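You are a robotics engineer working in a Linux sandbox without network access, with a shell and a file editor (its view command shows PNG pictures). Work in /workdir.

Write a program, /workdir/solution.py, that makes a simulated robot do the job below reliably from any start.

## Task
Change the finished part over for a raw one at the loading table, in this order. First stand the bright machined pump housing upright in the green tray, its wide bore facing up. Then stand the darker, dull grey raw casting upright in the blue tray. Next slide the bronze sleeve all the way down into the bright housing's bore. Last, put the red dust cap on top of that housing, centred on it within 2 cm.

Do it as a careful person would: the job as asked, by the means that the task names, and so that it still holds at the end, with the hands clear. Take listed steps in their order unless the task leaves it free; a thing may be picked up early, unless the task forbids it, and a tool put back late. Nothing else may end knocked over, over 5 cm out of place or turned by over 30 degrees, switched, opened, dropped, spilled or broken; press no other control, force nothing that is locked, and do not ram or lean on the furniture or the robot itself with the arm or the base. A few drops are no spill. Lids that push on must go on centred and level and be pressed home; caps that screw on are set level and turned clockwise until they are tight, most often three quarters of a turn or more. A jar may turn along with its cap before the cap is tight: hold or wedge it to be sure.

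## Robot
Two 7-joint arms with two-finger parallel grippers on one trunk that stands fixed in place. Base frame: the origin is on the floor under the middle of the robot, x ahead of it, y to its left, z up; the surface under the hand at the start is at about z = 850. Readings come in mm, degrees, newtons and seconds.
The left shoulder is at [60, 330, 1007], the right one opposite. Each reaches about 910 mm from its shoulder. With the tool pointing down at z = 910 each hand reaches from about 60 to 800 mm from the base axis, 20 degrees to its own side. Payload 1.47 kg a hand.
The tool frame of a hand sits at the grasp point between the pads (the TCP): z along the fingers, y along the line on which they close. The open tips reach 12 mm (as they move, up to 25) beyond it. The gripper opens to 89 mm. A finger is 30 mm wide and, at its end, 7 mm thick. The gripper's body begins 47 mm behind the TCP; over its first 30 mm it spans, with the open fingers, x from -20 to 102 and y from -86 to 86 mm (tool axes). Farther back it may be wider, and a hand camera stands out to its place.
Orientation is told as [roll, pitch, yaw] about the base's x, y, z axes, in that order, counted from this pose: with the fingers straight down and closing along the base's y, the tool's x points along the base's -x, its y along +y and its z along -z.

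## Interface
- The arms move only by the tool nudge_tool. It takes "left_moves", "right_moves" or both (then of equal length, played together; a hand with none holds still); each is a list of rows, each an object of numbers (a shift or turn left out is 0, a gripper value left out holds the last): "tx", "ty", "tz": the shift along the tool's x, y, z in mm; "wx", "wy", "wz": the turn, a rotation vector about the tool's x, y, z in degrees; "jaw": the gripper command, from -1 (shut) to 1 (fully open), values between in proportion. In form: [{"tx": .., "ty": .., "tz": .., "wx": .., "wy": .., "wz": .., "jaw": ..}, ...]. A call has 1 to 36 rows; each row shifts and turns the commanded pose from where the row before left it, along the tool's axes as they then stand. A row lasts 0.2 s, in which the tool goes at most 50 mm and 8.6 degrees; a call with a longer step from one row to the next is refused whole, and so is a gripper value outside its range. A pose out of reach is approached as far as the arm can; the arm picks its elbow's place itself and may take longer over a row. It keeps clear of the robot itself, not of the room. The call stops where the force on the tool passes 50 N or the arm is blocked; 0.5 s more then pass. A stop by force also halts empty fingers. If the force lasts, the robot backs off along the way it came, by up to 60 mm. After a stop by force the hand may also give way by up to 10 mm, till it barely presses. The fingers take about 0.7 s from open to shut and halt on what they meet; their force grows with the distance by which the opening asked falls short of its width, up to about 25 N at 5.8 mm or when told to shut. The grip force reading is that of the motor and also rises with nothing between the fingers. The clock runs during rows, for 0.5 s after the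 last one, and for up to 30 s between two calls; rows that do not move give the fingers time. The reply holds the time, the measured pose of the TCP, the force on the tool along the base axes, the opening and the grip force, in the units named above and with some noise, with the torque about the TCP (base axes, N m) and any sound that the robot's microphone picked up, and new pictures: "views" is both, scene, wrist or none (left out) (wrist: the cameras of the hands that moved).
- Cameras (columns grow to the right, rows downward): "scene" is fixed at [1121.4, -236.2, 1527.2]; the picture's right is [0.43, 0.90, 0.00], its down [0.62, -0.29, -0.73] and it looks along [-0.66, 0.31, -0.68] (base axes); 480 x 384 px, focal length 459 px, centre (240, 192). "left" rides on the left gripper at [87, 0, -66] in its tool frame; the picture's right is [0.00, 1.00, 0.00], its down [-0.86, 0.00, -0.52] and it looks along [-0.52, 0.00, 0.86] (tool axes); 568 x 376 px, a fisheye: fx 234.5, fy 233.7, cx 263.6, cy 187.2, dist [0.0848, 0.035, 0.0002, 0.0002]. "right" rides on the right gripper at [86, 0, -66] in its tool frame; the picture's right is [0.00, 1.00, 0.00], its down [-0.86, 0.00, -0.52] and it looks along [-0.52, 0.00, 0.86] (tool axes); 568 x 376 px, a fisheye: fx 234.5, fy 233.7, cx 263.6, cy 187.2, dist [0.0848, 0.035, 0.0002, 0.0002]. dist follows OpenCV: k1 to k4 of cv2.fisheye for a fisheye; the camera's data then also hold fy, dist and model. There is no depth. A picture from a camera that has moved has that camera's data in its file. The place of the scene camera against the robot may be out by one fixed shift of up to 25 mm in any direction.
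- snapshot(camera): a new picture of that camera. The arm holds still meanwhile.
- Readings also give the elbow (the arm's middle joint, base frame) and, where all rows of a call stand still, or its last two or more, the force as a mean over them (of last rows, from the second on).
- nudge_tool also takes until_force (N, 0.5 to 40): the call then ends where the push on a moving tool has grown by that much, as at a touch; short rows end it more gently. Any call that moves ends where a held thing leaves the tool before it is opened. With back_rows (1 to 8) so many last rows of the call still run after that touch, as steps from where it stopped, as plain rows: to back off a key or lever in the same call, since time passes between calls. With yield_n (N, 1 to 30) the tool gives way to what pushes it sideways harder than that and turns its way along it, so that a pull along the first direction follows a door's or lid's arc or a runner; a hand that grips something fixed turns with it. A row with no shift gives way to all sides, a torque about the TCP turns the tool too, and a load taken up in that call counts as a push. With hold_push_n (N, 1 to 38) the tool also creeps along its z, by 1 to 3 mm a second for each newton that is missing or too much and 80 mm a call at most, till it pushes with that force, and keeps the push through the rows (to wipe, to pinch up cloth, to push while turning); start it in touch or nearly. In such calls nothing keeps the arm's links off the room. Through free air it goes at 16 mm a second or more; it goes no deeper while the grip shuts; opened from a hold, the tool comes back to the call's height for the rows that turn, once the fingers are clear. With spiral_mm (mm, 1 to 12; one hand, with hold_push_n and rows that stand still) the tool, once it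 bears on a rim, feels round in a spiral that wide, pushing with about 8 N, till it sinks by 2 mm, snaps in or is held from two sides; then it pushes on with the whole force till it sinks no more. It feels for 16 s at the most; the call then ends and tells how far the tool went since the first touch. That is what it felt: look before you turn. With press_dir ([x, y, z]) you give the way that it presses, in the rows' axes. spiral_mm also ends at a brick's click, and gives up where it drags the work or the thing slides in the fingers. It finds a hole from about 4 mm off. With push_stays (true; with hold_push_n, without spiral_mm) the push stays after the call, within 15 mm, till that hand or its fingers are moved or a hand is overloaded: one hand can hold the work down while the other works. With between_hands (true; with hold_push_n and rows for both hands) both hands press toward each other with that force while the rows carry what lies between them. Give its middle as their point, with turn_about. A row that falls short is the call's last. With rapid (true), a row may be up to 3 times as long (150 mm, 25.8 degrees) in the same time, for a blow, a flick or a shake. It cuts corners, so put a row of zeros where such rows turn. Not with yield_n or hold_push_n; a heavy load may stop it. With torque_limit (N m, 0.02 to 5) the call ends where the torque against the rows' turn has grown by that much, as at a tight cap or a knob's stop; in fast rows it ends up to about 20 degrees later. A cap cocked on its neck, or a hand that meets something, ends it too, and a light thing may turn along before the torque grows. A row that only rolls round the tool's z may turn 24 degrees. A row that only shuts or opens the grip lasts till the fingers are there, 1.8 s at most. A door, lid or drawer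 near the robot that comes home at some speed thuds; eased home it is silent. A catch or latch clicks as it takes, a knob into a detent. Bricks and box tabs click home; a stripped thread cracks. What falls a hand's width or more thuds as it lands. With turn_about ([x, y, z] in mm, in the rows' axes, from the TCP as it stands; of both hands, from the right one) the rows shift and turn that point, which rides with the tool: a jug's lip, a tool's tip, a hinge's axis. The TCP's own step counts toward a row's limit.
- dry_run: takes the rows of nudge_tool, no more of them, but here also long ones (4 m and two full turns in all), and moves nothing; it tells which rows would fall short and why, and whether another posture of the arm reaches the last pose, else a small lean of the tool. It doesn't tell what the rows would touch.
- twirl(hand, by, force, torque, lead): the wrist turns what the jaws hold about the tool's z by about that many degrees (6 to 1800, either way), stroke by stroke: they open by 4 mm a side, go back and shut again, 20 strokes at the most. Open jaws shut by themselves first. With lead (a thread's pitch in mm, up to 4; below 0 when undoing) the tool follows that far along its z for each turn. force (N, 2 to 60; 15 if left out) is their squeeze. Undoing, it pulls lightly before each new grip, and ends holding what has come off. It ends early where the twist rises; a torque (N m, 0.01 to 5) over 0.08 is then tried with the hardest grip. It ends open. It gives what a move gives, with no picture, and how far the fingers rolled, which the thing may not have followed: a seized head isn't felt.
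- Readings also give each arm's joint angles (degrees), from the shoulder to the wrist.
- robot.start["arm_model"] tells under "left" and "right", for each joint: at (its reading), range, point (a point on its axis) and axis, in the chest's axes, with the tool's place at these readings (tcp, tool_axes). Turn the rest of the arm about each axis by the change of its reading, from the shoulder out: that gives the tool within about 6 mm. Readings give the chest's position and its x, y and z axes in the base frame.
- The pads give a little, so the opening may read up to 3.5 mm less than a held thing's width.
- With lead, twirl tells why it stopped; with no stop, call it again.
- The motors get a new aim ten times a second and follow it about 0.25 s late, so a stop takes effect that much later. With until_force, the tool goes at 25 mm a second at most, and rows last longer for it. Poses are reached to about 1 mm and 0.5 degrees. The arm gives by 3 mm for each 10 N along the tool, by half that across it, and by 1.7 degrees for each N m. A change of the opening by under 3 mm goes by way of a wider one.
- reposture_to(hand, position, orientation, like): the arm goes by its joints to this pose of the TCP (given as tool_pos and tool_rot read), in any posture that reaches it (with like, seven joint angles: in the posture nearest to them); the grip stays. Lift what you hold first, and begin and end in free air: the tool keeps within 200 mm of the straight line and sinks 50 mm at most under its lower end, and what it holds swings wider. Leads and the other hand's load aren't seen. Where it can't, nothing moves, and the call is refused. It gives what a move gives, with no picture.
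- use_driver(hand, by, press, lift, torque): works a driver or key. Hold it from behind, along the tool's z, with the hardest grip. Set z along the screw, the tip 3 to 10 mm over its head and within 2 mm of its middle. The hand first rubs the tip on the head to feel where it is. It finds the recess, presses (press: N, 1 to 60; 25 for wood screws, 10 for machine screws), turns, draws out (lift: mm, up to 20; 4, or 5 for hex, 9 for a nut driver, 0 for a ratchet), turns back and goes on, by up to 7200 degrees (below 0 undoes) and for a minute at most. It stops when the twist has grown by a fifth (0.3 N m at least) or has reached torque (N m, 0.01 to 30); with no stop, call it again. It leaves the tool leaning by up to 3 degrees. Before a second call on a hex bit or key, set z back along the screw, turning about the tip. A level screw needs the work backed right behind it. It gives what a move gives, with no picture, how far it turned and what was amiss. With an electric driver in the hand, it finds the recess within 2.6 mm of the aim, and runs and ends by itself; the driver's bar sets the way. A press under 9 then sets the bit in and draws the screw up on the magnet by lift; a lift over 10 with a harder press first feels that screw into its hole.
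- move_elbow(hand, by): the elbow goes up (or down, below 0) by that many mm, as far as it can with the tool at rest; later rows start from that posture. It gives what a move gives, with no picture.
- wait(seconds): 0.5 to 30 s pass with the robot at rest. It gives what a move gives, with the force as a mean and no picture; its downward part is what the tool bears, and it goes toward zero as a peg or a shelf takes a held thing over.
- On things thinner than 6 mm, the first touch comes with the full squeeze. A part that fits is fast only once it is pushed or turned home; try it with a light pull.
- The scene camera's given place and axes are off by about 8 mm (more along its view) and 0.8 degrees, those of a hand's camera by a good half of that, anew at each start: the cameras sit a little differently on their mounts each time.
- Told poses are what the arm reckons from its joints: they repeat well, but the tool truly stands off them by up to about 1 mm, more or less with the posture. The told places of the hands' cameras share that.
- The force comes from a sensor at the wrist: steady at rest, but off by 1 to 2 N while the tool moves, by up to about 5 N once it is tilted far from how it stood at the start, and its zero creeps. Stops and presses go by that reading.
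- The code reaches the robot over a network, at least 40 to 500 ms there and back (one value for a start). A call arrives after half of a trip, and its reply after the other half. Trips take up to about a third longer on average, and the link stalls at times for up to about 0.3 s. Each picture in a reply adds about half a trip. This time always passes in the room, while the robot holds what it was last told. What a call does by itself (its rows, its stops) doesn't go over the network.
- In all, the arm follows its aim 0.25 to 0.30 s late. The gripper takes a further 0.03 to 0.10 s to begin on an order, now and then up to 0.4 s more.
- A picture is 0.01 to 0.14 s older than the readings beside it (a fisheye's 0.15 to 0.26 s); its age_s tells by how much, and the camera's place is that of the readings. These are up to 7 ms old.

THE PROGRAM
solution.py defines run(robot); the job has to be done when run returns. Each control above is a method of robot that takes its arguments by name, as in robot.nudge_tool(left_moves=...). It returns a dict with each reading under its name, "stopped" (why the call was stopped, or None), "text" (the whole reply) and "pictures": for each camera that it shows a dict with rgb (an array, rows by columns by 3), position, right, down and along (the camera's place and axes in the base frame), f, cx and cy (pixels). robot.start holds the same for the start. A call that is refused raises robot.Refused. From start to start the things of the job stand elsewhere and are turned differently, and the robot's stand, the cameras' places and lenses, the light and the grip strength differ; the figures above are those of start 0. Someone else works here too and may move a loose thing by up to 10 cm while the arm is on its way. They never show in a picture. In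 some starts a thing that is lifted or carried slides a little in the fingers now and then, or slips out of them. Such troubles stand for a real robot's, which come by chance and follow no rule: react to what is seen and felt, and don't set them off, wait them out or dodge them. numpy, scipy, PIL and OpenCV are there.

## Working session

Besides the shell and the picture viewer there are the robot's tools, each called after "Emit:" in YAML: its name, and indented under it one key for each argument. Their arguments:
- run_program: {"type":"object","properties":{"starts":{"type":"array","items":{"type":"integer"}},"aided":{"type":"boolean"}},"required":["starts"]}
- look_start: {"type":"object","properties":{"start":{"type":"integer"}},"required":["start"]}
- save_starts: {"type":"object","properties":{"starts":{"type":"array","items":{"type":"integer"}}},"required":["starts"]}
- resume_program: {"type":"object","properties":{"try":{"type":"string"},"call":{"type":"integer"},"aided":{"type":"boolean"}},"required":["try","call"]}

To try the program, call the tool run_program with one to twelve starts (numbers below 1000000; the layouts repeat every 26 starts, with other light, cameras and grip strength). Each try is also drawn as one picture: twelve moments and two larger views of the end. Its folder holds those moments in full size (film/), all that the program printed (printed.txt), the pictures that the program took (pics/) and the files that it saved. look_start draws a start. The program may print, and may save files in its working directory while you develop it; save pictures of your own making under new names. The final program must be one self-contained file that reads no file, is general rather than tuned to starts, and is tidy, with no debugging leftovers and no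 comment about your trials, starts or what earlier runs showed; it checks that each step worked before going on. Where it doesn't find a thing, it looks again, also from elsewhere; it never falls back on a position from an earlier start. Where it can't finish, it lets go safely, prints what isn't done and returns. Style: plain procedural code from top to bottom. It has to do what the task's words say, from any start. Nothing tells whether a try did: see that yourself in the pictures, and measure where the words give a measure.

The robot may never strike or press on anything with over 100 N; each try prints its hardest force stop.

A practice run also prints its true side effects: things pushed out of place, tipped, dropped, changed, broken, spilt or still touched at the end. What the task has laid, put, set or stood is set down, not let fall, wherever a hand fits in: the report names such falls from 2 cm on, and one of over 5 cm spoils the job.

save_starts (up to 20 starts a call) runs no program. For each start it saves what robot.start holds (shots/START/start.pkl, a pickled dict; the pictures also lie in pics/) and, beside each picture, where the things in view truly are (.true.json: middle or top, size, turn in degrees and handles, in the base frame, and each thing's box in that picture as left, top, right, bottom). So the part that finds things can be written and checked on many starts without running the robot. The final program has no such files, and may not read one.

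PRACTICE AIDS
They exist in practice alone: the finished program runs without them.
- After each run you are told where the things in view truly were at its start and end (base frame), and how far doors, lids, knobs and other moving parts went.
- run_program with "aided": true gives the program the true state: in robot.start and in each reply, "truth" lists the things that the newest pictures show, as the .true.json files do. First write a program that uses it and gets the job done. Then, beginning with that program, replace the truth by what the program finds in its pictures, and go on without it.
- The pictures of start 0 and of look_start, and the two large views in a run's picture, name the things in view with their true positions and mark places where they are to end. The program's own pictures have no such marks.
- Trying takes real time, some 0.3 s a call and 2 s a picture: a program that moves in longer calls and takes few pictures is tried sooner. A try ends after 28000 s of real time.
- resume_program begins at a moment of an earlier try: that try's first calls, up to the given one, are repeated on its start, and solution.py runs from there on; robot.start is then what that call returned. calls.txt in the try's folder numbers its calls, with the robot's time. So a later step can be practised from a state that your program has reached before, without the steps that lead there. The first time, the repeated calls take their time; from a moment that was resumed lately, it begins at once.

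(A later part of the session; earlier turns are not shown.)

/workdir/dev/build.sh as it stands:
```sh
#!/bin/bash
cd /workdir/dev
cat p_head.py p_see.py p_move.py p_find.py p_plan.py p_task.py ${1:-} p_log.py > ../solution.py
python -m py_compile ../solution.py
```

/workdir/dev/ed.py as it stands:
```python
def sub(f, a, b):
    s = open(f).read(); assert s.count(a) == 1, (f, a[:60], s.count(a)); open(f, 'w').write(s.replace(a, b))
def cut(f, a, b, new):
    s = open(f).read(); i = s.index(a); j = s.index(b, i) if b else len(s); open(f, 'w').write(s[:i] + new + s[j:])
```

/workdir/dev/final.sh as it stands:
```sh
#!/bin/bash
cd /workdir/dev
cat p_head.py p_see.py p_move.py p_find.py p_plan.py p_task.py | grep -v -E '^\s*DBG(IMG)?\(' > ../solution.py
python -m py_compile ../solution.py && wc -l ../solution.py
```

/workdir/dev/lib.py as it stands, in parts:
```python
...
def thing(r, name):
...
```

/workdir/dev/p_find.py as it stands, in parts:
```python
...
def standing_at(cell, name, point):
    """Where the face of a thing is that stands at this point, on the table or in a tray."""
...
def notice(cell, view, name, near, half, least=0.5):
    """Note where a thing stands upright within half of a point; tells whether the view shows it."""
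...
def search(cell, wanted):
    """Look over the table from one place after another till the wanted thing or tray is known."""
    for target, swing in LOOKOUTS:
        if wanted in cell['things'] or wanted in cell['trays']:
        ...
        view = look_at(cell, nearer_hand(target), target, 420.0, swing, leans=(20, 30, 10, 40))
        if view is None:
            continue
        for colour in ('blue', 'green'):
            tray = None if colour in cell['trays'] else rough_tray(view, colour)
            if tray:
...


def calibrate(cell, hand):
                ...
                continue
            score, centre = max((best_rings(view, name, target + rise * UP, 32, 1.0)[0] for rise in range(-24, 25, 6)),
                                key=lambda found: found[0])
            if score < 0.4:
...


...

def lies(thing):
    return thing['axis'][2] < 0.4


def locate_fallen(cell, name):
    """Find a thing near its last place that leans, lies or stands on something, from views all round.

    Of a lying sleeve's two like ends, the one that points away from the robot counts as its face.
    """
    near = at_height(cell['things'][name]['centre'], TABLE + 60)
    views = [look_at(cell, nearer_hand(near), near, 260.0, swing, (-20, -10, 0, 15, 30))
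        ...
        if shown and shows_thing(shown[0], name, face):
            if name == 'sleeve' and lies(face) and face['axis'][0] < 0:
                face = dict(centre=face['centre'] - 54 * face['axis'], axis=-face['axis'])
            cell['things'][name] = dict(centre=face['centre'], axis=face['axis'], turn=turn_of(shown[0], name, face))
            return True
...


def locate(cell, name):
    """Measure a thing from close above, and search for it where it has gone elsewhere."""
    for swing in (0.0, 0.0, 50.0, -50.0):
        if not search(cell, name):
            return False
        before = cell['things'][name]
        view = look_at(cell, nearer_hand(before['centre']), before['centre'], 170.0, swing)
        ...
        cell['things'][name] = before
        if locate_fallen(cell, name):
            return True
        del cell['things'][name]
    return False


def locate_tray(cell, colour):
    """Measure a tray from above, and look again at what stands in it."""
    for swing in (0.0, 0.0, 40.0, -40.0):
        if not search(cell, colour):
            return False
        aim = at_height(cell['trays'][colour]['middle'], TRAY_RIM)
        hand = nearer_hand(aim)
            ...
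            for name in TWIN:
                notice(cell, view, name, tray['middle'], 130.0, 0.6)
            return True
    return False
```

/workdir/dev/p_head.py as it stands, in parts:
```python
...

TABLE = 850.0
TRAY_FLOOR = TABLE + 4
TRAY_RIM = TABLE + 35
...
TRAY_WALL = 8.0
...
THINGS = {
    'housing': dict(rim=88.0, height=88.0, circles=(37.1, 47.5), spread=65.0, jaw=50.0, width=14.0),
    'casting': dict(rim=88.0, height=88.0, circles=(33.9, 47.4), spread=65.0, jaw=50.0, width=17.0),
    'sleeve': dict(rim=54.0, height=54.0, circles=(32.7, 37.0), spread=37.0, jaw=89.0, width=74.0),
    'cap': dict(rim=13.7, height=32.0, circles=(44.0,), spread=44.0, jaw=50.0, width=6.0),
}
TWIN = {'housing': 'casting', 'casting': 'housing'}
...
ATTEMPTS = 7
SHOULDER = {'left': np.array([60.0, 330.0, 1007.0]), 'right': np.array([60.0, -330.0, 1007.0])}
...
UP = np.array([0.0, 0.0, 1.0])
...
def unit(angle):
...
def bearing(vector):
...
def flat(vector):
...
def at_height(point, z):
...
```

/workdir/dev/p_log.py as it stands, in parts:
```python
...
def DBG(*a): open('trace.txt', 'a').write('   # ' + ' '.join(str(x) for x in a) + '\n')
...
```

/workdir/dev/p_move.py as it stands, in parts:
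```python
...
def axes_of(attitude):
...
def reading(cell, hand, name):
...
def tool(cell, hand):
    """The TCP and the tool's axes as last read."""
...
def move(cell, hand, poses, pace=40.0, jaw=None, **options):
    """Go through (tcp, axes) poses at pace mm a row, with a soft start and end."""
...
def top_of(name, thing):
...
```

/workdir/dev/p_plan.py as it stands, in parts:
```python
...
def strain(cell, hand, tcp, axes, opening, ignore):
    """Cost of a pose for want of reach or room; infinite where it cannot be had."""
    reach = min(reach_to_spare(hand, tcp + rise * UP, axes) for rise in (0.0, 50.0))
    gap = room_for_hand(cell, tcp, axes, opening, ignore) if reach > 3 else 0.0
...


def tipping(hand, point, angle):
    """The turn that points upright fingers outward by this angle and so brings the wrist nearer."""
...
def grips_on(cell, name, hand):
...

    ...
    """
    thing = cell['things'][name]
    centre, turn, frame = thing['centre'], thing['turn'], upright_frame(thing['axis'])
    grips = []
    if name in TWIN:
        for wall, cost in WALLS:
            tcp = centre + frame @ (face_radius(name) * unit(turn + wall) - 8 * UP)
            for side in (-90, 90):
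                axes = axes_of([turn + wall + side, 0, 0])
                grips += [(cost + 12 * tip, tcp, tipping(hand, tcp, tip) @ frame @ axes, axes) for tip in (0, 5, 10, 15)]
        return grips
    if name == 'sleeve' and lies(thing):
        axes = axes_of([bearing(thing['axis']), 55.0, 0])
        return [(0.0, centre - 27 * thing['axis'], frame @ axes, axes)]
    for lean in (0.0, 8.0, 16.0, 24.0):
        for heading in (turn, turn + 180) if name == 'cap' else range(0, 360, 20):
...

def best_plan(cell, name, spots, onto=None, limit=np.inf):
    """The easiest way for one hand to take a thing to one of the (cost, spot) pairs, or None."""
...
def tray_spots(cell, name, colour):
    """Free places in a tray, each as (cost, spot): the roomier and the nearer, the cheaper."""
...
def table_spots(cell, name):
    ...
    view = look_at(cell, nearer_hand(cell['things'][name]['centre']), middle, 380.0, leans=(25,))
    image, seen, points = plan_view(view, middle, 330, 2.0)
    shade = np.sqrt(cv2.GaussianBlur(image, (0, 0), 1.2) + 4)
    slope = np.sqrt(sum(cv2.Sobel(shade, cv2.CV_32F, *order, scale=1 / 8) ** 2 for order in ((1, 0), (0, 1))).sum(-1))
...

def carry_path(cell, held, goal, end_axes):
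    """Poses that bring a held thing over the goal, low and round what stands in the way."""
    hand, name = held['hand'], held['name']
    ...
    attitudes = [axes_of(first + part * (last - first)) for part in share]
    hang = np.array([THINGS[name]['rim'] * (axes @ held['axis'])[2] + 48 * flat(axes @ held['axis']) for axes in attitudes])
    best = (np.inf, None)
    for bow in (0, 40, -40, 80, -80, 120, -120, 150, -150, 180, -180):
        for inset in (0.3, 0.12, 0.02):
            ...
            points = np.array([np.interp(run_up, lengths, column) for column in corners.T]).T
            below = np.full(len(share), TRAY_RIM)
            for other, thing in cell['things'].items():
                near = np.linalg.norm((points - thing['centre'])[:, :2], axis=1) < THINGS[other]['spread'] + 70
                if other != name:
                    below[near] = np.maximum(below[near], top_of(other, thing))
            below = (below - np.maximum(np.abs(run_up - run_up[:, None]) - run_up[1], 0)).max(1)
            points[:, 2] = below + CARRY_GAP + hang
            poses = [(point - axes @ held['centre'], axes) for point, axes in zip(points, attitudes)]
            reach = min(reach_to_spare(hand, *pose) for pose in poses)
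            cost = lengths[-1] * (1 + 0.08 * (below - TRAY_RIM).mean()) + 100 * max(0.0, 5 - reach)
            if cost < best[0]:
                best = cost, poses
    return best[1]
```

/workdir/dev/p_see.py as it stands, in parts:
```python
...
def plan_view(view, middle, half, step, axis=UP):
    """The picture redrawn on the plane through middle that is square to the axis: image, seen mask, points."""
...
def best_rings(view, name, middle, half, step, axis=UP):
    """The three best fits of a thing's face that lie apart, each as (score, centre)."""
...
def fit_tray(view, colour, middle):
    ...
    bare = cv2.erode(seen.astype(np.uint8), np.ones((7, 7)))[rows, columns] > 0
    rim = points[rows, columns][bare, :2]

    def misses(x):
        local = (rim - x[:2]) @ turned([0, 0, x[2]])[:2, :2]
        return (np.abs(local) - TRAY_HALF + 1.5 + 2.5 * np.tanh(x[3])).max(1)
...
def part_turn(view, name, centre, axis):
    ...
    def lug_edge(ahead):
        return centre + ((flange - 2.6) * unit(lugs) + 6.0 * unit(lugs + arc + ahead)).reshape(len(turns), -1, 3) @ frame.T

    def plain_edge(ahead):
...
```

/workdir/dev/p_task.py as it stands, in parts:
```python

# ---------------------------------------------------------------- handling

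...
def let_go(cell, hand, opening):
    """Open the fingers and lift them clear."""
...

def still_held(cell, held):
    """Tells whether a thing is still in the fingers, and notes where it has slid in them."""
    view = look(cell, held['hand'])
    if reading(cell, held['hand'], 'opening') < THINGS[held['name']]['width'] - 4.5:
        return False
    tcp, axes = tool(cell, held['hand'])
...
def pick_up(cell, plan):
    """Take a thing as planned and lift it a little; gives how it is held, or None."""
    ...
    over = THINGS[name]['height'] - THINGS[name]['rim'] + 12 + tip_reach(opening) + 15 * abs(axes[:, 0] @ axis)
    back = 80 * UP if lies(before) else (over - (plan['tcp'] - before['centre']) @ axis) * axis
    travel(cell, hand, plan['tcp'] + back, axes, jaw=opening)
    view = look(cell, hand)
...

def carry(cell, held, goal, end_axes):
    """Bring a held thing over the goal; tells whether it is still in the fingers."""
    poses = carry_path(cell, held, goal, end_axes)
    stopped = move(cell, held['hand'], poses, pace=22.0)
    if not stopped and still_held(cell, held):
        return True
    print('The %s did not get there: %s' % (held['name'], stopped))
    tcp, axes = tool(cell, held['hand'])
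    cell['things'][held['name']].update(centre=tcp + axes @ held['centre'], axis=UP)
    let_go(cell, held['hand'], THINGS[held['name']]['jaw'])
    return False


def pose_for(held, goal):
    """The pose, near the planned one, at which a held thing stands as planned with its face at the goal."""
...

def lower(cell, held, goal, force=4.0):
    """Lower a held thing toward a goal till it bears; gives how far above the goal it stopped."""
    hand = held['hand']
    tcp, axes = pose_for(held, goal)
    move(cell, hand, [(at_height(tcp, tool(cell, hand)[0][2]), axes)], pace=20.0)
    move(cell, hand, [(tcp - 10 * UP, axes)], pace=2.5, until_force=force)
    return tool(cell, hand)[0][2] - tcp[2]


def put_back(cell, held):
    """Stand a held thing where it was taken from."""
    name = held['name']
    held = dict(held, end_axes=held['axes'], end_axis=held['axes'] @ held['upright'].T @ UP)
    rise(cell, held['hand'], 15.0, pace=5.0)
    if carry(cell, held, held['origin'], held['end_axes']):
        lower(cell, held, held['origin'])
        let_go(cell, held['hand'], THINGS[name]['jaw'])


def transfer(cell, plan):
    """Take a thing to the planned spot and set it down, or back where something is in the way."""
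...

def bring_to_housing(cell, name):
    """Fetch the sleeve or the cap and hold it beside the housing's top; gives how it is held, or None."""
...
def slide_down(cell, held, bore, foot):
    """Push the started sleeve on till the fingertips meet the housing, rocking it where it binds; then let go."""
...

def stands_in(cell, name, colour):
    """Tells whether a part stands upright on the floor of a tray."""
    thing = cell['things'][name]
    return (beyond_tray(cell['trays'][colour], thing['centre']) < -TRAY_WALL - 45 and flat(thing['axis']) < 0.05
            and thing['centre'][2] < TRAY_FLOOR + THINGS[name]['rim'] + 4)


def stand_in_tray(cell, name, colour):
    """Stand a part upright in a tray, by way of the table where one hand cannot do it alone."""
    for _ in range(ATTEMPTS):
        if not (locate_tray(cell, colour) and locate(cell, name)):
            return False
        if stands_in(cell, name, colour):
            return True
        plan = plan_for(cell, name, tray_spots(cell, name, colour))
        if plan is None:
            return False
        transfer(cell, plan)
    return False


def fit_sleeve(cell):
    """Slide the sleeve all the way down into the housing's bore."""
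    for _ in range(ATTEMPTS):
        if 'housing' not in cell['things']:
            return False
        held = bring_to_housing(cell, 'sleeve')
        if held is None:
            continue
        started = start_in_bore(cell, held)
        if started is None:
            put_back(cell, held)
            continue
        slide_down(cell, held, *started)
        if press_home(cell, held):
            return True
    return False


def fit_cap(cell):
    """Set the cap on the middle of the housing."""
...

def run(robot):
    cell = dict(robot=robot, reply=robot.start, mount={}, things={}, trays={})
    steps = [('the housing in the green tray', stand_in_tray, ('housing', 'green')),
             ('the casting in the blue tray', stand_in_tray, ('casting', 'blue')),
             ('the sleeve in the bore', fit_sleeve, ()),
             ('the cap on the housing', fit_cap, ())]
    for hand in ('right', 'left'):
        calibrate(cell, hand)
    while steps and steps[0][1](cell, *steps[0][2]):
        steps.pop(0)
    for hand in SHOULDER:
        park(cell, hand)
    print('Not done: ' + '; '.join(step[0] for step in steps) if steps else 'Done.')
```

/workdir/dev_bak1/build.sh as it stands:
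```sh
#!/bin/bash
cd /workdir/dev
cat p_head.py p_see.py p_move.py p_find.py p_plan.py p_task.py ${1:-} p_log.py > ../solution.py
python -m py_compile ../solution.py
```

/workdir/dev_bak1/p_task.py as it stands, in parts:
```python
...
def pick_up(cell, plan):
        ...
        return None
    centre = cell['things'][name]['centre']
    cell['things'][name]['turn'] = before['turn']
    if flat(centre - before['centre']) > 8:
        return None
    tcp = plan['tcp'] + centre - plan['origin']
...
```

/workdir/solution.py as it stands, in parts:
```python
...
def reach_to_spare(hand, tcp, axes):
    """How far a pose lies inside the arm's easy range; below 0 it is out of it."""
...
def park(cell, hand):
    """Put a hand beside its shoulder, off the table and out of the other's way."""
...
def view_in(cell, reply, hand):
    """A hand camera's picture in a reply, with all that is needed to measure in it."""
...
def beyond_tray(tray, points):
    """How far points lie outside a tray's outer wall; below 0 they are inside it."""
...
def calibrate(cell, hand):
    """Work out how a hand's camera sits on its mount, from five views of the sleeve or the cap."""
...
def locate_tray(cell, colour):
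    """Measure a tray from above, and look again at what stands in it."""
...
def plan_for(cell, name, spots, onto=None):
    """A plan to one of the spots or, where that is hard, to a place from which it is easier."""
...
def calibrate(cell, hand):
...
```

```bash
cd /workdir/dev; cp -r /workdir/dev /workdir/dev_bak2 2>/dev/null; cat > e1.py <<'E'
from ed import *
# --- no lying support
sub('p_find.py', '''def lies(thing):
    return thing['axis'][2] < 0.4


def locate_fallen(cell, name):
    """Find a thing near its last place that leans, lies or stands on something, from views all round.

    Of a lying sleeve's two like ends, the one that points away from the robot counts as its face.
    """
''', '''def locate_fallen(cell, name):
    """Find a thing near its last place that leans, lies or stands on something, from views all round."""
''')
sub('p_find.py', '''            if name == 'sleeve' and lies(face) and face['axis'][0] < 0:
                face = dict(centre=face['centre'] - 54 * face['axis'], axis=-face['axis'])
''', '')
sub('p_find.py', '''    """Measure a thing from close above, and search for it where it has gone elsewhere."""
''', '''    """Measure a thing from close above, and search for it where it has gone; tells whether it can be taken."""
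''')
sub('p_find.py', '''        if locate_fallen(cell, name):
            return True
        del cell['things'][name]
    return False
''', '''        if locate_fallen(cell, name):
            lies = cell['things'][name]['axis'][2] < 0.5
            if lies:
                print('The %s lies on its side.' % name)
            return not lies
        del cell['things'][name]
    print('The %s is not to be found.' % name)
    return False
''')
sub('p_find.py', '''        if not search(cell, name):
            return False
        before =''', '''        if not search(cell, name):
            break
        before =''')
sub('p_find.py', '''        if not search(cell, colour):
            return False
''', '''        if not search(cell, colour):
            break
''')
sub('p_find.py', '''                notice(cell, view, name, tray['middle'], 130.0, 0.6)
            return True
    return False
''', '''                notice(cell, view, name, tray['middle'], 130.0, 0.6)
            return True
    print('The %s tray is not to be found.' % colour)
    return False
''')
sub('p_plan.py', '''    if name == 'sleeve' and lies(thing):
        axes = axes_of([bearing(thing['axis']), 55.0, 0])
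        return [(0.0, centre - 27 * thing['axis'], frame @ axes, axes)]
''', '')
sub('p_plan.py', '''    thing = cell['things'][name]
    if lies(thing):
        plan = best_plan(cell, name, [spot for colour in cell['trays'] for spot in tray_spots(cell, name, colour)])
        return plan and dict(plan, halfway=True)
    plan = best_plan(cell, name, spots, onto, limit=115.0)
    if plan is None and max(flat(thing['centre'] - shoulder) for shoulder in SHOULDER.values()) > 655:
''', '''    centre = cell['things'][name]['centre']
    plan = best_plan(cell, name, spots, onto, limit=115.0)
    if plan is None and max(flat(centre - shoulder) for shoulder in SHOULDER.values()) > 655:
''')
sub('p_plan.py', '''def carry_path(''', '''def plan_aside(cell, name, colour):
    """A plan that makes room in a tray by moving the part in it into a corner, or None."""
    if not locate(cell, name):
        return None
    middle = cell['trays'][colour]['middle']
    return best_plan(cell, name, [spot for spot in tray_spots(cell, name, colour) if flat(spot[1] - middle) > 75])


def carry_path(''')
sub('p_plan.py', '''    image, seen, points = plan_view(view, middle, 330, 2.0)
''', '''    if view is None:
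        return []
    image, seen, points = plan_view(view, middle, 330, 2.0)
''')
sub('p_plan.py', '''            below = np.full(len(share), TRAY_RIM)
''', '''            below, risk = np.full(len(share), TRAY_RIM), 4.0 * (points[:, 0] < nearest)
''')
sub('p_plan.py', '''    best = (np.inf, None)
    for bow''', '''    nearest = min(thing['centre'][0] for thing in cell['things'].values()) - 10
    best = (np.inf, None)
    for bow''')
sub('p_plan.py', '''                    below[near] = np.maximum(below[near], top_of(other, thing))
''', '''                    below[near] = np.maximum(below[near], top_of(other, thing))
                    risk += 2.0 * near
''')
sub('p_plan.py', '''(1 + 0.08 * (below - TRAY_RIM).mean())''', '''(1 + (risk + 0.08 * (below - TRAY_RIM)).mean())''')
sub('p_plan.py', '''"""Poses that bring a held thing over the goal, low and round what stands in the way."""''',
 '''"""Poses that bring a held thing over the goal: low, round the other things and not off the table."""''')
sub('p_see.py', '''    rim = points[rows, columns][bare, :2]
''', '''    rim = points[rows, columns][bare, :2]
    if len(rim) < 100:
        return None
''')
sub('p_task.py', '''    back = 80 * UP if lies(before) else (over - (plan['tcp'] - before['centre']) @ axis) * axis
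''', '''    back = (over - (plan['tcp'] - before['centre']) @ axis) * axis
''')
sub('p_task.py', '''def still_held(cell, held):''', '''def in_fingers(cell, held):
    return reading(cell, held['hand'], 'opening') > THINGS[held['name']]['width'] - 4.5


def still_held(cell, held):''')
sub('p_task.py', '''    if reading(cell, held['hand'], 'opening') < THINGS[held['name']]['width'] - 4.5:
''', '''    if not in_fingers(cell, held):
''')
cut('p_task.py', 'def lower(', 'def put_back(', '''def lower(cell, held, goal, force=4.0):
    """Lower a held thing toward a goal till it bears; gives how far above the goal it stopped.

    A slide in the fingers feels like a touch, so an early one counts only when it is met again.
    """
    hand = held['hand']
    tcp, axes = pose_for(held, goal)
    move(cell, hand, [(at_height(tcp, tool(cell, hand)[0][2]), axes)], pace=20.0)
    short = np.inf
    for _ in range(4):
        move(cell, hand, [(tcp - 10 * UP, axes)], pace=2.5, until_force=force)
        before, short = short, tool(cell, hand)[0][2] - tcp[2]
        if short < 4 or before - short < 2 or not in_fingers(cell, held):
            break
    return short


''')
E
python e1.py && grep -n 'lies' p_*.py
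```

```text
p_find.py:28:    """The share of a fitted outline that lies on edges, or 0 where its bore is not this part's."""
p_find.py:117:    """Find a thing near its last place that leans, lies or stands on something, from views all round."""
p_find.py:145:            lies = cell['things'][name]['axis'][2] < 0.5
p_find.py:146:            if lies:
p_find.py:147:                print('The %s lies on its side.' % name)
p_find.py:148:            return not lies
p_move.py:40:    """How far a pose lies inside the arm's easy range; below 0 it is out of it."""
p_see.py:169:    axis, the circles' radii and the share of the outline in view that lies on an edge.
```

```bash
cd /workdir/dev; cat > e2.py <<'E'
from ed import *
sub('p_task.py', '''def in_fingers(cell, held):''', '''def set_down(cell, hand):
    """Lower whatever a hand still grips till it bears, and let go."""
    tcp, axes = tool(cell, hand)
    opening = reading(cell, hand, 'opening')
    if opening > 2 and reading(cell, hand, 'finger_force') > 10:
        move(cell, hand, [(at_height(tcp, TABLE), axes)], pace=2.5, until_force=4.0)
    let_go(cell, hand, opening + 35)


def in_fingers(cell, held):''')
cut('p_task.py', 'def carry(', 'def pose_for(', '''def carry(cell, held, goal, end_axes):
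    """Bring a held thing over the goal; tells whether it got there in the fingers."""
    hand = held['hand']
    stopped = in_fingers(cell, held) and move(cell, hand, carry_path(cell, held, goal, end_axes), pace=22.0)
    if not stopped and still_held(cell, held):
        return True
    print('The %s %s on the way.' % (held['name'], 'met something' if in_fingers(cell, held) else 'slipped'))
    tcp, axes = tool(cell, hand)
    cell['things'][held['name']].update(centre=tcp + axes @ held['centre'], axis=UP)
    set_down(cell, hand)
    return False


''')
cut('p_task.py', 'def bring_to_housing(', '# ------', '''def stands_in(cell, name, colour):
    """Tells whether a part, as last seen, stands upright on the floor of a tray."""
    thing = cell['things'][name]
    return (beyond_tray(cell['trays'][colour], thing['centre']) < -TRAY_WALL - 45 and flat(thing['axis']) < 0.05
            and thing['centre'][2] < TRAY_FLOOR + THINGS[name]['rim'] + 4)


def stand_in_tray(cell, name, colour):
    """Stand a part upright in a tray, by way of the table where one hand cannot do it alone."""
    for _ in range(ATTEMPTS):
        if not (locate_tray(cell, colour) and locate(cell, name)):
            return False
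        if stands_in(cell, name, colour):
            return True
        spots = tray_spots(cell, name, colour)
        plan = plan_for(cell, name, spots) if spots else plan_aside(cell, TWIN[name], colour)
        if plan is None:
            print('No hand can bring the %s into the %s tray.' % (name, colour))
            return False
        transfer(cell, plan)
    return False


def bring_to_housing(cell, name):
    """Fetch the sleeve or the cap and hold it beside the housing's top; gives how it is held, or None.

    Where the housing has left its tray or the hand's reach meanwhile, the thing goes back. A housing
    that cannot be stood in its tray again is struck from the known things.
    """
    above = THINGS[name]['rim'] * UP
    plan = plan_for(cell, name, [(0.0, cell['things']['housing']['centre'] + above)], 'housing')
    if plan is None or plan['halfway']:
        if plan:
            transfer(cell, plan)
        return None
    held = pick_up(cell, plan)
    back = 70 * unit(bearing(plan['end_axes'][:, 0]))
    if held is None or not carry(cell, held, plan['spot'] - back, plan['end_axes']):
        return None
    view = view_in(cell, cell['reply'], held['hand'])
    if (any(notice(cell, view, 'housing', plan['spot'], half, 0.2) for half in (30.0, 110.0))
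            and stands_in(cell, 'housing', 'green')
            and reach_to_spare(held['hand'], *pose_for(held, cell['things']['housing']['centre'] + above)) > -5):
        return held
    put_back(cell, held)
    if not stand_in_tray(cell, 'housing', 'green'):
        cell['things'].pop('housing', None)
    return None


''')
cut('p_task.py', 'def stands_in(cell, name, colour):\n    """Tells whether a part stands', 'def fit_sleeve(', '')
s = open('p_task.py').read()
s = s.replace('''        if 'housing' not in cell['things']:
            return False
        held = bring_to_housing(cell, 'sleeve')''', '''        if 'housing' not in cell['things'] or not locate(cell, 'sleeve'):
            return False
        held = bring_to_housing(cell, 'sleeve')''')
s = s.replace('''        if 'housing' not in cell['things']:
            return False
        held = bring_to_housing(cell, 'cap')''', '''        if 'housing' not in cell['things'] or not locate(cell, 'cap'):
            return False
        held = bring_to_housing(cell, 'cap')''')
open('p_task.py', 'w').write(s)
cut('p_task.py', 'def run(robot):', None, '''def run(robot):
    cell = dict(robot=robot, reply=robot.start, mount={}, things={}, trays={})
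    done = 0
    try:
        calibrate(cell, 'right')
        calibrate(cell, 'left')
        if stand_in_tray(cell, 'housing', 'green'):
            done = 1
        if done == 1 and stand_in_tray(cell, 'casting', 'blue'):
            done = 2
        if done == 2 and fit_sleeve(cell):
            done = 3
        if done == 3 and fit_cap(cell):
            done = 4
        if done == 4 and stand_in_tray(cell, 'casting', 'blue'):
            done = 5
    except robot.Refused as refusal:
        print('A move was refused: %s' % refusal)
        for hand in SHOULDER:
            set_down(cell, hand)
    for hand in SHOULDER:
        park(cell, hand)
    print('Not done: ' + '; '.join(STEPS[done:]) if STEPS[done:] else 'Done.')
''')
sub('p_head.py', '''TABLE = 850.0
''', '''STEPS = ('the housing in the green tray', 'the casting in the blue tray', 'the sleeve in the bore',
         'the cap on the housing', 'the last check that the casting is still in its tray')

TABLE = 850.0
''')
E
python e2.py && ./build.sh && sed -n '/^# -* the job/,$p' p_task.py; python -m pyflakes ../solution.py 2>&1 | head
```

```text
# ---------------------------------------------------------------- the job

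def fit_sleeve(cell):
    """Slide the sleeve all the way down into the housing's bore."""
    for _ in range(ATTEMPTS):
        if 'housing' not in cell['things'] or not locate(cell, 'sleeve'):
            return False
        held = bring_to_housing(cell, 'sleeve')
        if held is None:
            continue
        started = start_in_bore(cell, held)
        if started is None:
            put_back(cell, held)
            continue
        slide_down(cell, held, *started)
        if press_home(cell, held):
            return True
    return False


def fit_cap(cell):
    """Set the cap on the middle of the housing."""
    for _ in range(ATTEMPTS):
        if 'housing' not in cell['things'] or not locate(cell, 'cap'):
            return False
        held = bring_to_housing(cell, 'cap')
        if held is None:
            continue
        goal = cell['things']['housing']['centre'] + (THINGS['cap']['rim'] + 2) * UP
        short = lower(cell, held, goal, force=3.0)
        DBG('cap short %.1f' % short)
        if short < -8:
            put_back(cell, held)
            continue
        cell['things']['cap'].update(centre=goal, axis=UP)
        let_go(cell, held['hand'], THINGS['cap']['jaw'])
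        face = on_housing(cell, 'cap', (15, 8, 22))
        if face and np.linalg.norm(face['centre'] - goal) < 10:
            return True
    return False


def run(robot):
    cell = dict(robot=robot, reply=robot.start, mount={}, things={}, trays={})
    done = 0
    try:
        calibrate(cell, 'right')
        calibrate(cell, 'left')
        if stand_in_tray(cell, 'housing', 'green'):
            done = 1
        if done == 1 and stand_in_tray(cell, 'casting', 'blue'):
            done = 2
        if done == 2 and fit_sleeve(cell):
            done = 3
        if done == 3 and fit_cap(cell):
            done = 4
        if done == 4 and stand_in_tray(cell, 'casting', 'blue'):
            done = 5
    except robot.Refused as refusal:
        print('A move was refused: %s' % refusal)
        for hand in SHOULDER:
            set_down(cell, hand)
    for hand in SHOULDER:
        park(cell, hand)
    print('Not done: ' + '; '.join(STEPS[done:]) if STEPS[done:] else 'Done.')
python3.13: No module named pyflakes
```

```bash
cd /workdir/dev; cat > e3.py <<'E'
from ed import *
sub('p_task.py', '''        if started is None:
            put_back(cell, held)
            continue
        slide_down(cell, held, *started)
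        if press_home''', '''        if started:
            slide_down(cell, held, *started)
        else:
            put_back(cell, held)
        if press_home''')
sub('p_plan.py', '''    return best[1]
''', '''    DBG('path', name, {o: round(min(flat(p + a @ held['centre'] - t['centre']) for p, a in best[1])) for o, t in cell['things'].items() if o != name}, 'minx', round(min(p[0] for p, a in best[1])))
    return best[1]
''')
E
python e3.py
cat > x_mid.py <<'E'

_sit = stand_in_tray
_ONCE = []
def stand_in_tray(cell, name, colour):
    if not _ONCE:
        _ONCE.append(1)
        locate_tray(cell, 'green'); locate(cell, 'casting')
        plan = best_plan(cell, 'casting', [(0.0, standing_at(cell, 'casting', cell['trays']['green']['middle']))])
        if plan: transfer(cell, plan)
        print('casting set in the middle:', plan is not None)
    return _sit(cell, name, colour)
E
./build.sh x_mid.py
```

```text
(no output)
```

Emit:
run_program:
  starts: [1,22,6]
  aided: true

```text
start 1: the program ran to its end; ended at 383 s after 171 calls; force stops 0; side effects: none; picture: runs/025_start1/film.png
truly, at the start (base frame, mm): machined pump housing middle [542.0, -186.0, 898.0], turned -90.0 degrees; green parts tray top [629.0, 110.0, 854.0], turned -90.0 degrees; raw casting middle [556.0, 179.0, 898.0], turned -90.0 degrees; blue parts tray top [585.0, -225.0, 854.0], turned -90.0 degrees; bronze sleeve middle [345.0, -179.0, 877.0], turned 98.0 degrees; dust cap middle [386.0, 206.0, 866.0], turned 82.0 degrees; parts tray middle [585.0, -225.0, 867.0], turned -90.0 degrees; parts tray middle [629.0, 110.0, 867.0], turned -90.0 degrees; sponge middle [380.0, 400.0, 866.0]; left table drawer middle [432.0, 190.0, 726.0], slid to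 0.0 (shut 0.0, open 320.0)
truly, at the end (base frame, mm): machined pump housing middle [673.0, 165.0, 898.0], turned -136.0 degrees; green parts tray top [629.0, 110.0, 854.0], turned -90.0 degrees; raw casting middle [553.0, -191.0, 898.0], turned -90.0 degrees; blue parts tray top [585.0, -225.0, 854.0], turned -90.0 degrees; bronze sleeve middle [675.0, 163.0, 917.0], turned 98.0 degrees; No 1 housing's bore top [675.0, 163.0, 888.0], turned -142.0 degrees; dust cap middle [676.0, 165.0, 960.0], turned 95.0 degrees; chip brush middle [400.0, 550.0, 859.0], turned -90.0 degrees; sponge middle [380.0, 400.0, 866.0]; tool holder middle [330.0, -905.0, 937.0], turned -90.0 degrees; right table drawer middle [432.0, -460.0, 726.0], slid to 0.0 (shut 0.0, open 320.0); tool holder rack middle [435.0, -905.0, 881.0], turned 0.0 degrees; hex key middle [649.0, -500.0, 852.0], turned -78.0 degrees
truly, parts that move: left table drawer slides from 0 (shut) to 320 (open) mm: 0 at the start, 0 to 0 on the way, 0 at the end; right table drawer slides from 0 (shut) to 320 (open) mm: 0 at the start, 0 to 0 on the way, 0 at the end
casting set in the middle: True
Done.

start 22: the program ran to its end; ended at 474 s after 195 calls; force stops 0; side effects: none; picture: runs/025_start22/film.png
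truly, at the start (base frame, mm): machined pump housing middle [594.0, -38.0, 898.0], turned -90.0 degrees; green parts tray top [680.0, 258.0, 854.0], turned -90.0 degrees; raw casting middle [607.0, 327.0, 898.0], turned -90.0 degrees; bronze sleeve middle [433.0, 37.0, 877.0], turned -13.0 degrees; dust cap middle [430.0, 258.0, 866.0], turned 112.0 degrees; sponge middle [480.0, 400.0, 866.0]; parts tray middle [637.0, -77.0, 867.0], turned -90.0 degrees
truly, at the end (base frame, mm): machined pump housing middle [711.0, 307.0, 898.0], turned -47.0 degrees; green parts tray top [680.0, 258.0, 854.0], turned -90.0 degrees; raw casting middle [591.0, -27.0, 898.0], turned -4.0 degrees; blue parts tray top [637.0, -77.0, 854.0], turned -90.0 degrees; bronze sleeve middle [712.0, 310.0, 917.0], turned 1.0 degrees; No 1 housing's bore top [712.0, 310.0, 888.0], turned -53.0 degrees; dust cap middle [712.0, 310.0, 960.0], turned 142.0 degrees; chip brush middle [500.0, 550.0, 859.0], turned -90.0 degrees; sponge middle [480.0, 400.0, 866.0]; tool holder middle [430.0, -905.0, 937.0], turned -90.0 degrees
truly, parts that move: left table drawer slides from 0 (shut) to 320 (open) mm: 0 at the start, 0 to 0 on the way, 0 at the end
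casting set in the middle: True
Done.

start 6: the program ran to its end; ended at 477 s after 201 calls; force stops 0; side effects: none; picture: runs/025_start6/film.png
truly, at the start (base frame, mm): machined pump housing middle [578.0, -186.0, 898.0], turned -90.0 degrees; green parts tray top [665.0, 110.0, 854.0], turned -90.0 degrees; raw casting middle [592.0, 179.0, 898.0], turned -90.0 degrees; blue parts tray top [621.0, -225.0, 854.0], turned -90.0 degrees; bronze sleeve middle [374.0, -149.0, 877.0], turned -99.0 degrees; dust cap middle [456.0, 52.0, 866.0], turned 104.0 degrees; parts tray middle [621.0, -225.0, 867.0], turned -90.0 degrees
truly, at the end (base frame, mm): machined pump housing middle [664.0, 41.0, 898.0], turned 180.0 degrees; raw casting middle [560.0, -156.0, 898.0], turned -15.0 degrees; blue parts tray top [621.0, -225.0, 854.0], turned -90.0 degrees; bronze sleeve middle [666.0, 39.0, 917.0], turned -99.0 degrees; No 1 housing's bore top [666.0, 39.0, 888.0], turned 174.0 degrees; dust cap middle [666.0, 39.0, 960.0], turned 151.0 degrees; chip brush middle [450.0, 550.0, 859.0], turned -90.0 degrees; sponge middle [430.0, 400.0, 866.0]; right table drawer middle [482.0, -460.0, 726.0], slid to 0.0 (shut 0.0, open 320.0)
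truly, parts that move: right table drawer slides from 0 (shut) to 320 (open) mm: 0 at the start, 0 to 0 on the way, 0 at the end; left table drawer slides from 0 (shut) to 320 (open) mm: 0 at the start, 0 to 0 on the way, 0 at the end
casting set in the middle: True
Done.
```

```bash
cd /workdir/dev; ./final.sh; cat > lint.py <<'E'
import ast, builtins, sys
src=open('../solution.py').read(); T=ast.parse(src)
top={n.name for n in T.body if isinstance(n,ast.FunctionDef)}|{t.id for n in T.body if isinstance(n,ast.Assign) for t in n.targets}|{'cv2','np','least_squares','Rotation'}
loads={n.id for n in ast.walk(T) if isinstance(n,ast.Name) and isinstance(n.ctx,ast.Load)}
print('unused top', top-loads-{'run'})
for f in T.body:
    if isinstance(f,ast.FunctionDef):
        st={n.id for n in ast.walk(f) if isinstance(n,ast.Name) and isinstance(n.ctx,ast.Store)}|{a.arg for n in ast.walk(f) if isinstance(n,ast.arguments) for a in n.args+([n.kwarg] if n.kwarg else [])}|{n.name for n in ast.walk(f) if isinstance(n,(ast.FunctionDef,ast.ExceptHandler)) and n is not f}
        ld={n.id for n in ast.walk(f) if isinstance(n,ast.Name) and isinstance(n.ctx,ast.Load)}
        if st-ld-{'_'}: print(f.name,'unused',st-ld-{'_'})
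        if ld-st-top-set(dir(builtins)): print(f.name,'UNDEFINED',ld-st-top-set(dir(builtins)))
        if st&top: print(f.name,'shadows',st&top)
print('long lines',[(i+1,len(l)) for i,l in enumerate(src.split('\n')) if len(l)>120])
E
python lint.py; grep -n -i -E 'DBG|truth|start[0-9 ]|trial' ../solution.py; grep -h '# path' ../runs/025*/trace.txt | cut -c1-120
```

```text
1372 ../solution.py
unused top set()
calibrate shadows {'rise'}
strain shadows {'rise'}
long lines [(364, 123), (837, 121), (953, 124)]
516:    """Go through (tcp, axes) poses at pace mm a row, with a soft start and end."""
947:    start = tcp + axes @ held['centre']
959:            corners = np.array([start, start + inset * way + aside, start + (1 - inset) * way + aside, start + way])
   # path casting {'housing': 307, 'sleeve': 407, 'cap': 177} minx 585
   # path casting {'housing': 242, 'sleeve': 326, 'cap': 239} minx 583
   # path housing {'casting': 64, 'sleeve': 204, 'cap': 290} minx 517
   # path casting {'housing': 150, 'sleeve': 213, 'cap': 239} minx 586
   # path sleeve {'housing': 70, 'casting': 211, 'cap': 156} minx 343
   # path cap {'housing': 70, 'casting': 430, 'sleeve': 70} minx 387
   # path casting {'housing': 306, 'cap': 194, 'sleeve': 326} minx 635
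   # path casting {'housing': 244, 'cap': 199, 'sleeve': 245} minx 626
   # path housing {'casting': 56, 'cap': 254, 'sleeve': 171} minx 623
   # path casting {'housing': 139, 'cap': 200, 'sleeve': 156} minx 617
   # path sleeve {'housing': 70, 'casting': 164, 'cap': 139} minx 430
   # path cap {'housing': 70, 'casting': 325, 'sleeve': 69} minx 429
   # path casting {'housing': 306, 'cap': 191, 'sleeve': 389} minx 621
   # path casting {'housing': 310, 'cap': 186, 'sleeve': 386} minx 619
   # path housing {'casting': 138, 'cap': 205, 'sleeve': 209} minx 614
   # path casting {'housing': 139, 'cap': 56, 'sleeve': 120} minx 470
   # path sleeve {'housing': 70, 'casting': 170, 'cap': 54} minx 372
   # path cap {'housing': 70, 'casting': 231, 'sleeve': 70} minx 462
```

```bash
cd /workdir/dev; cat > e4.py <<'E'
from ed import *
sub('p_find.py', '''            score, centre = max((best_rings(view, name, target + rise * UP, 32, 1.0)[0] for rise in range(-24, 25, 6)),
                                key=lambda found: found[0])''', '''            score, centre = max((best_rings(view, name, target + z * UP, 32, 1.0)[0] for z in range(-24, 25, 6)),
                                key=lambda found: found[0])''')
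sub('p_plan.py', '''tcp + rise * UP, axes) for rise in (0.0, 50.0))''', '''tcp + z * UP, axes) for z in (0.0, 50.0))''')
sub('p_see.py', '''        return centre + ((flange - 2.6) * unit(lugs) + 6.0 * unit(lugs + arc + ahead)).reshape(len(turns), -1, 3) @ frame.T
''', '''        points = (flange - 2.6) * unit(lugs) + 6.0 * unit(lugs + arc + ahead)
        return centre + points.reshape(len(turns), -1, 3) @ frame.T
''')
sub('p_plan.py', '''                grips += [(cost + 12 * tip, tcp, tipping(hand, tcp, tip) @ frame @ axes, axes) for tip in (0, 5, 10, 15)]
''', '''                for tip in (0, 5, 10, 15):
                    grips.append((cost + 12 * tip, tcp, tipping(hand, tcp, tip) @ frame @ axes, axes))
''')
sub('p_plan.py', '''    hang = np.array([THINGS[name]['rim'] * (axes @ held['axis'])[2] + 48 * flat(axes @ held['axis']) for axes in attitudes])
''', '''    leanings = np.array(attitudes) @ held['axis']
    hang = THINGS[name]['rim'] * leanings[:, 2] + 48 * np.hypot(leanings[:, 0], leanings[:, 1])
''')
E
python e4.py; ./final.sh; python lint.py; ./build.sh
```

```text
1375 ../solution.py
unused top set()
long lines []
```

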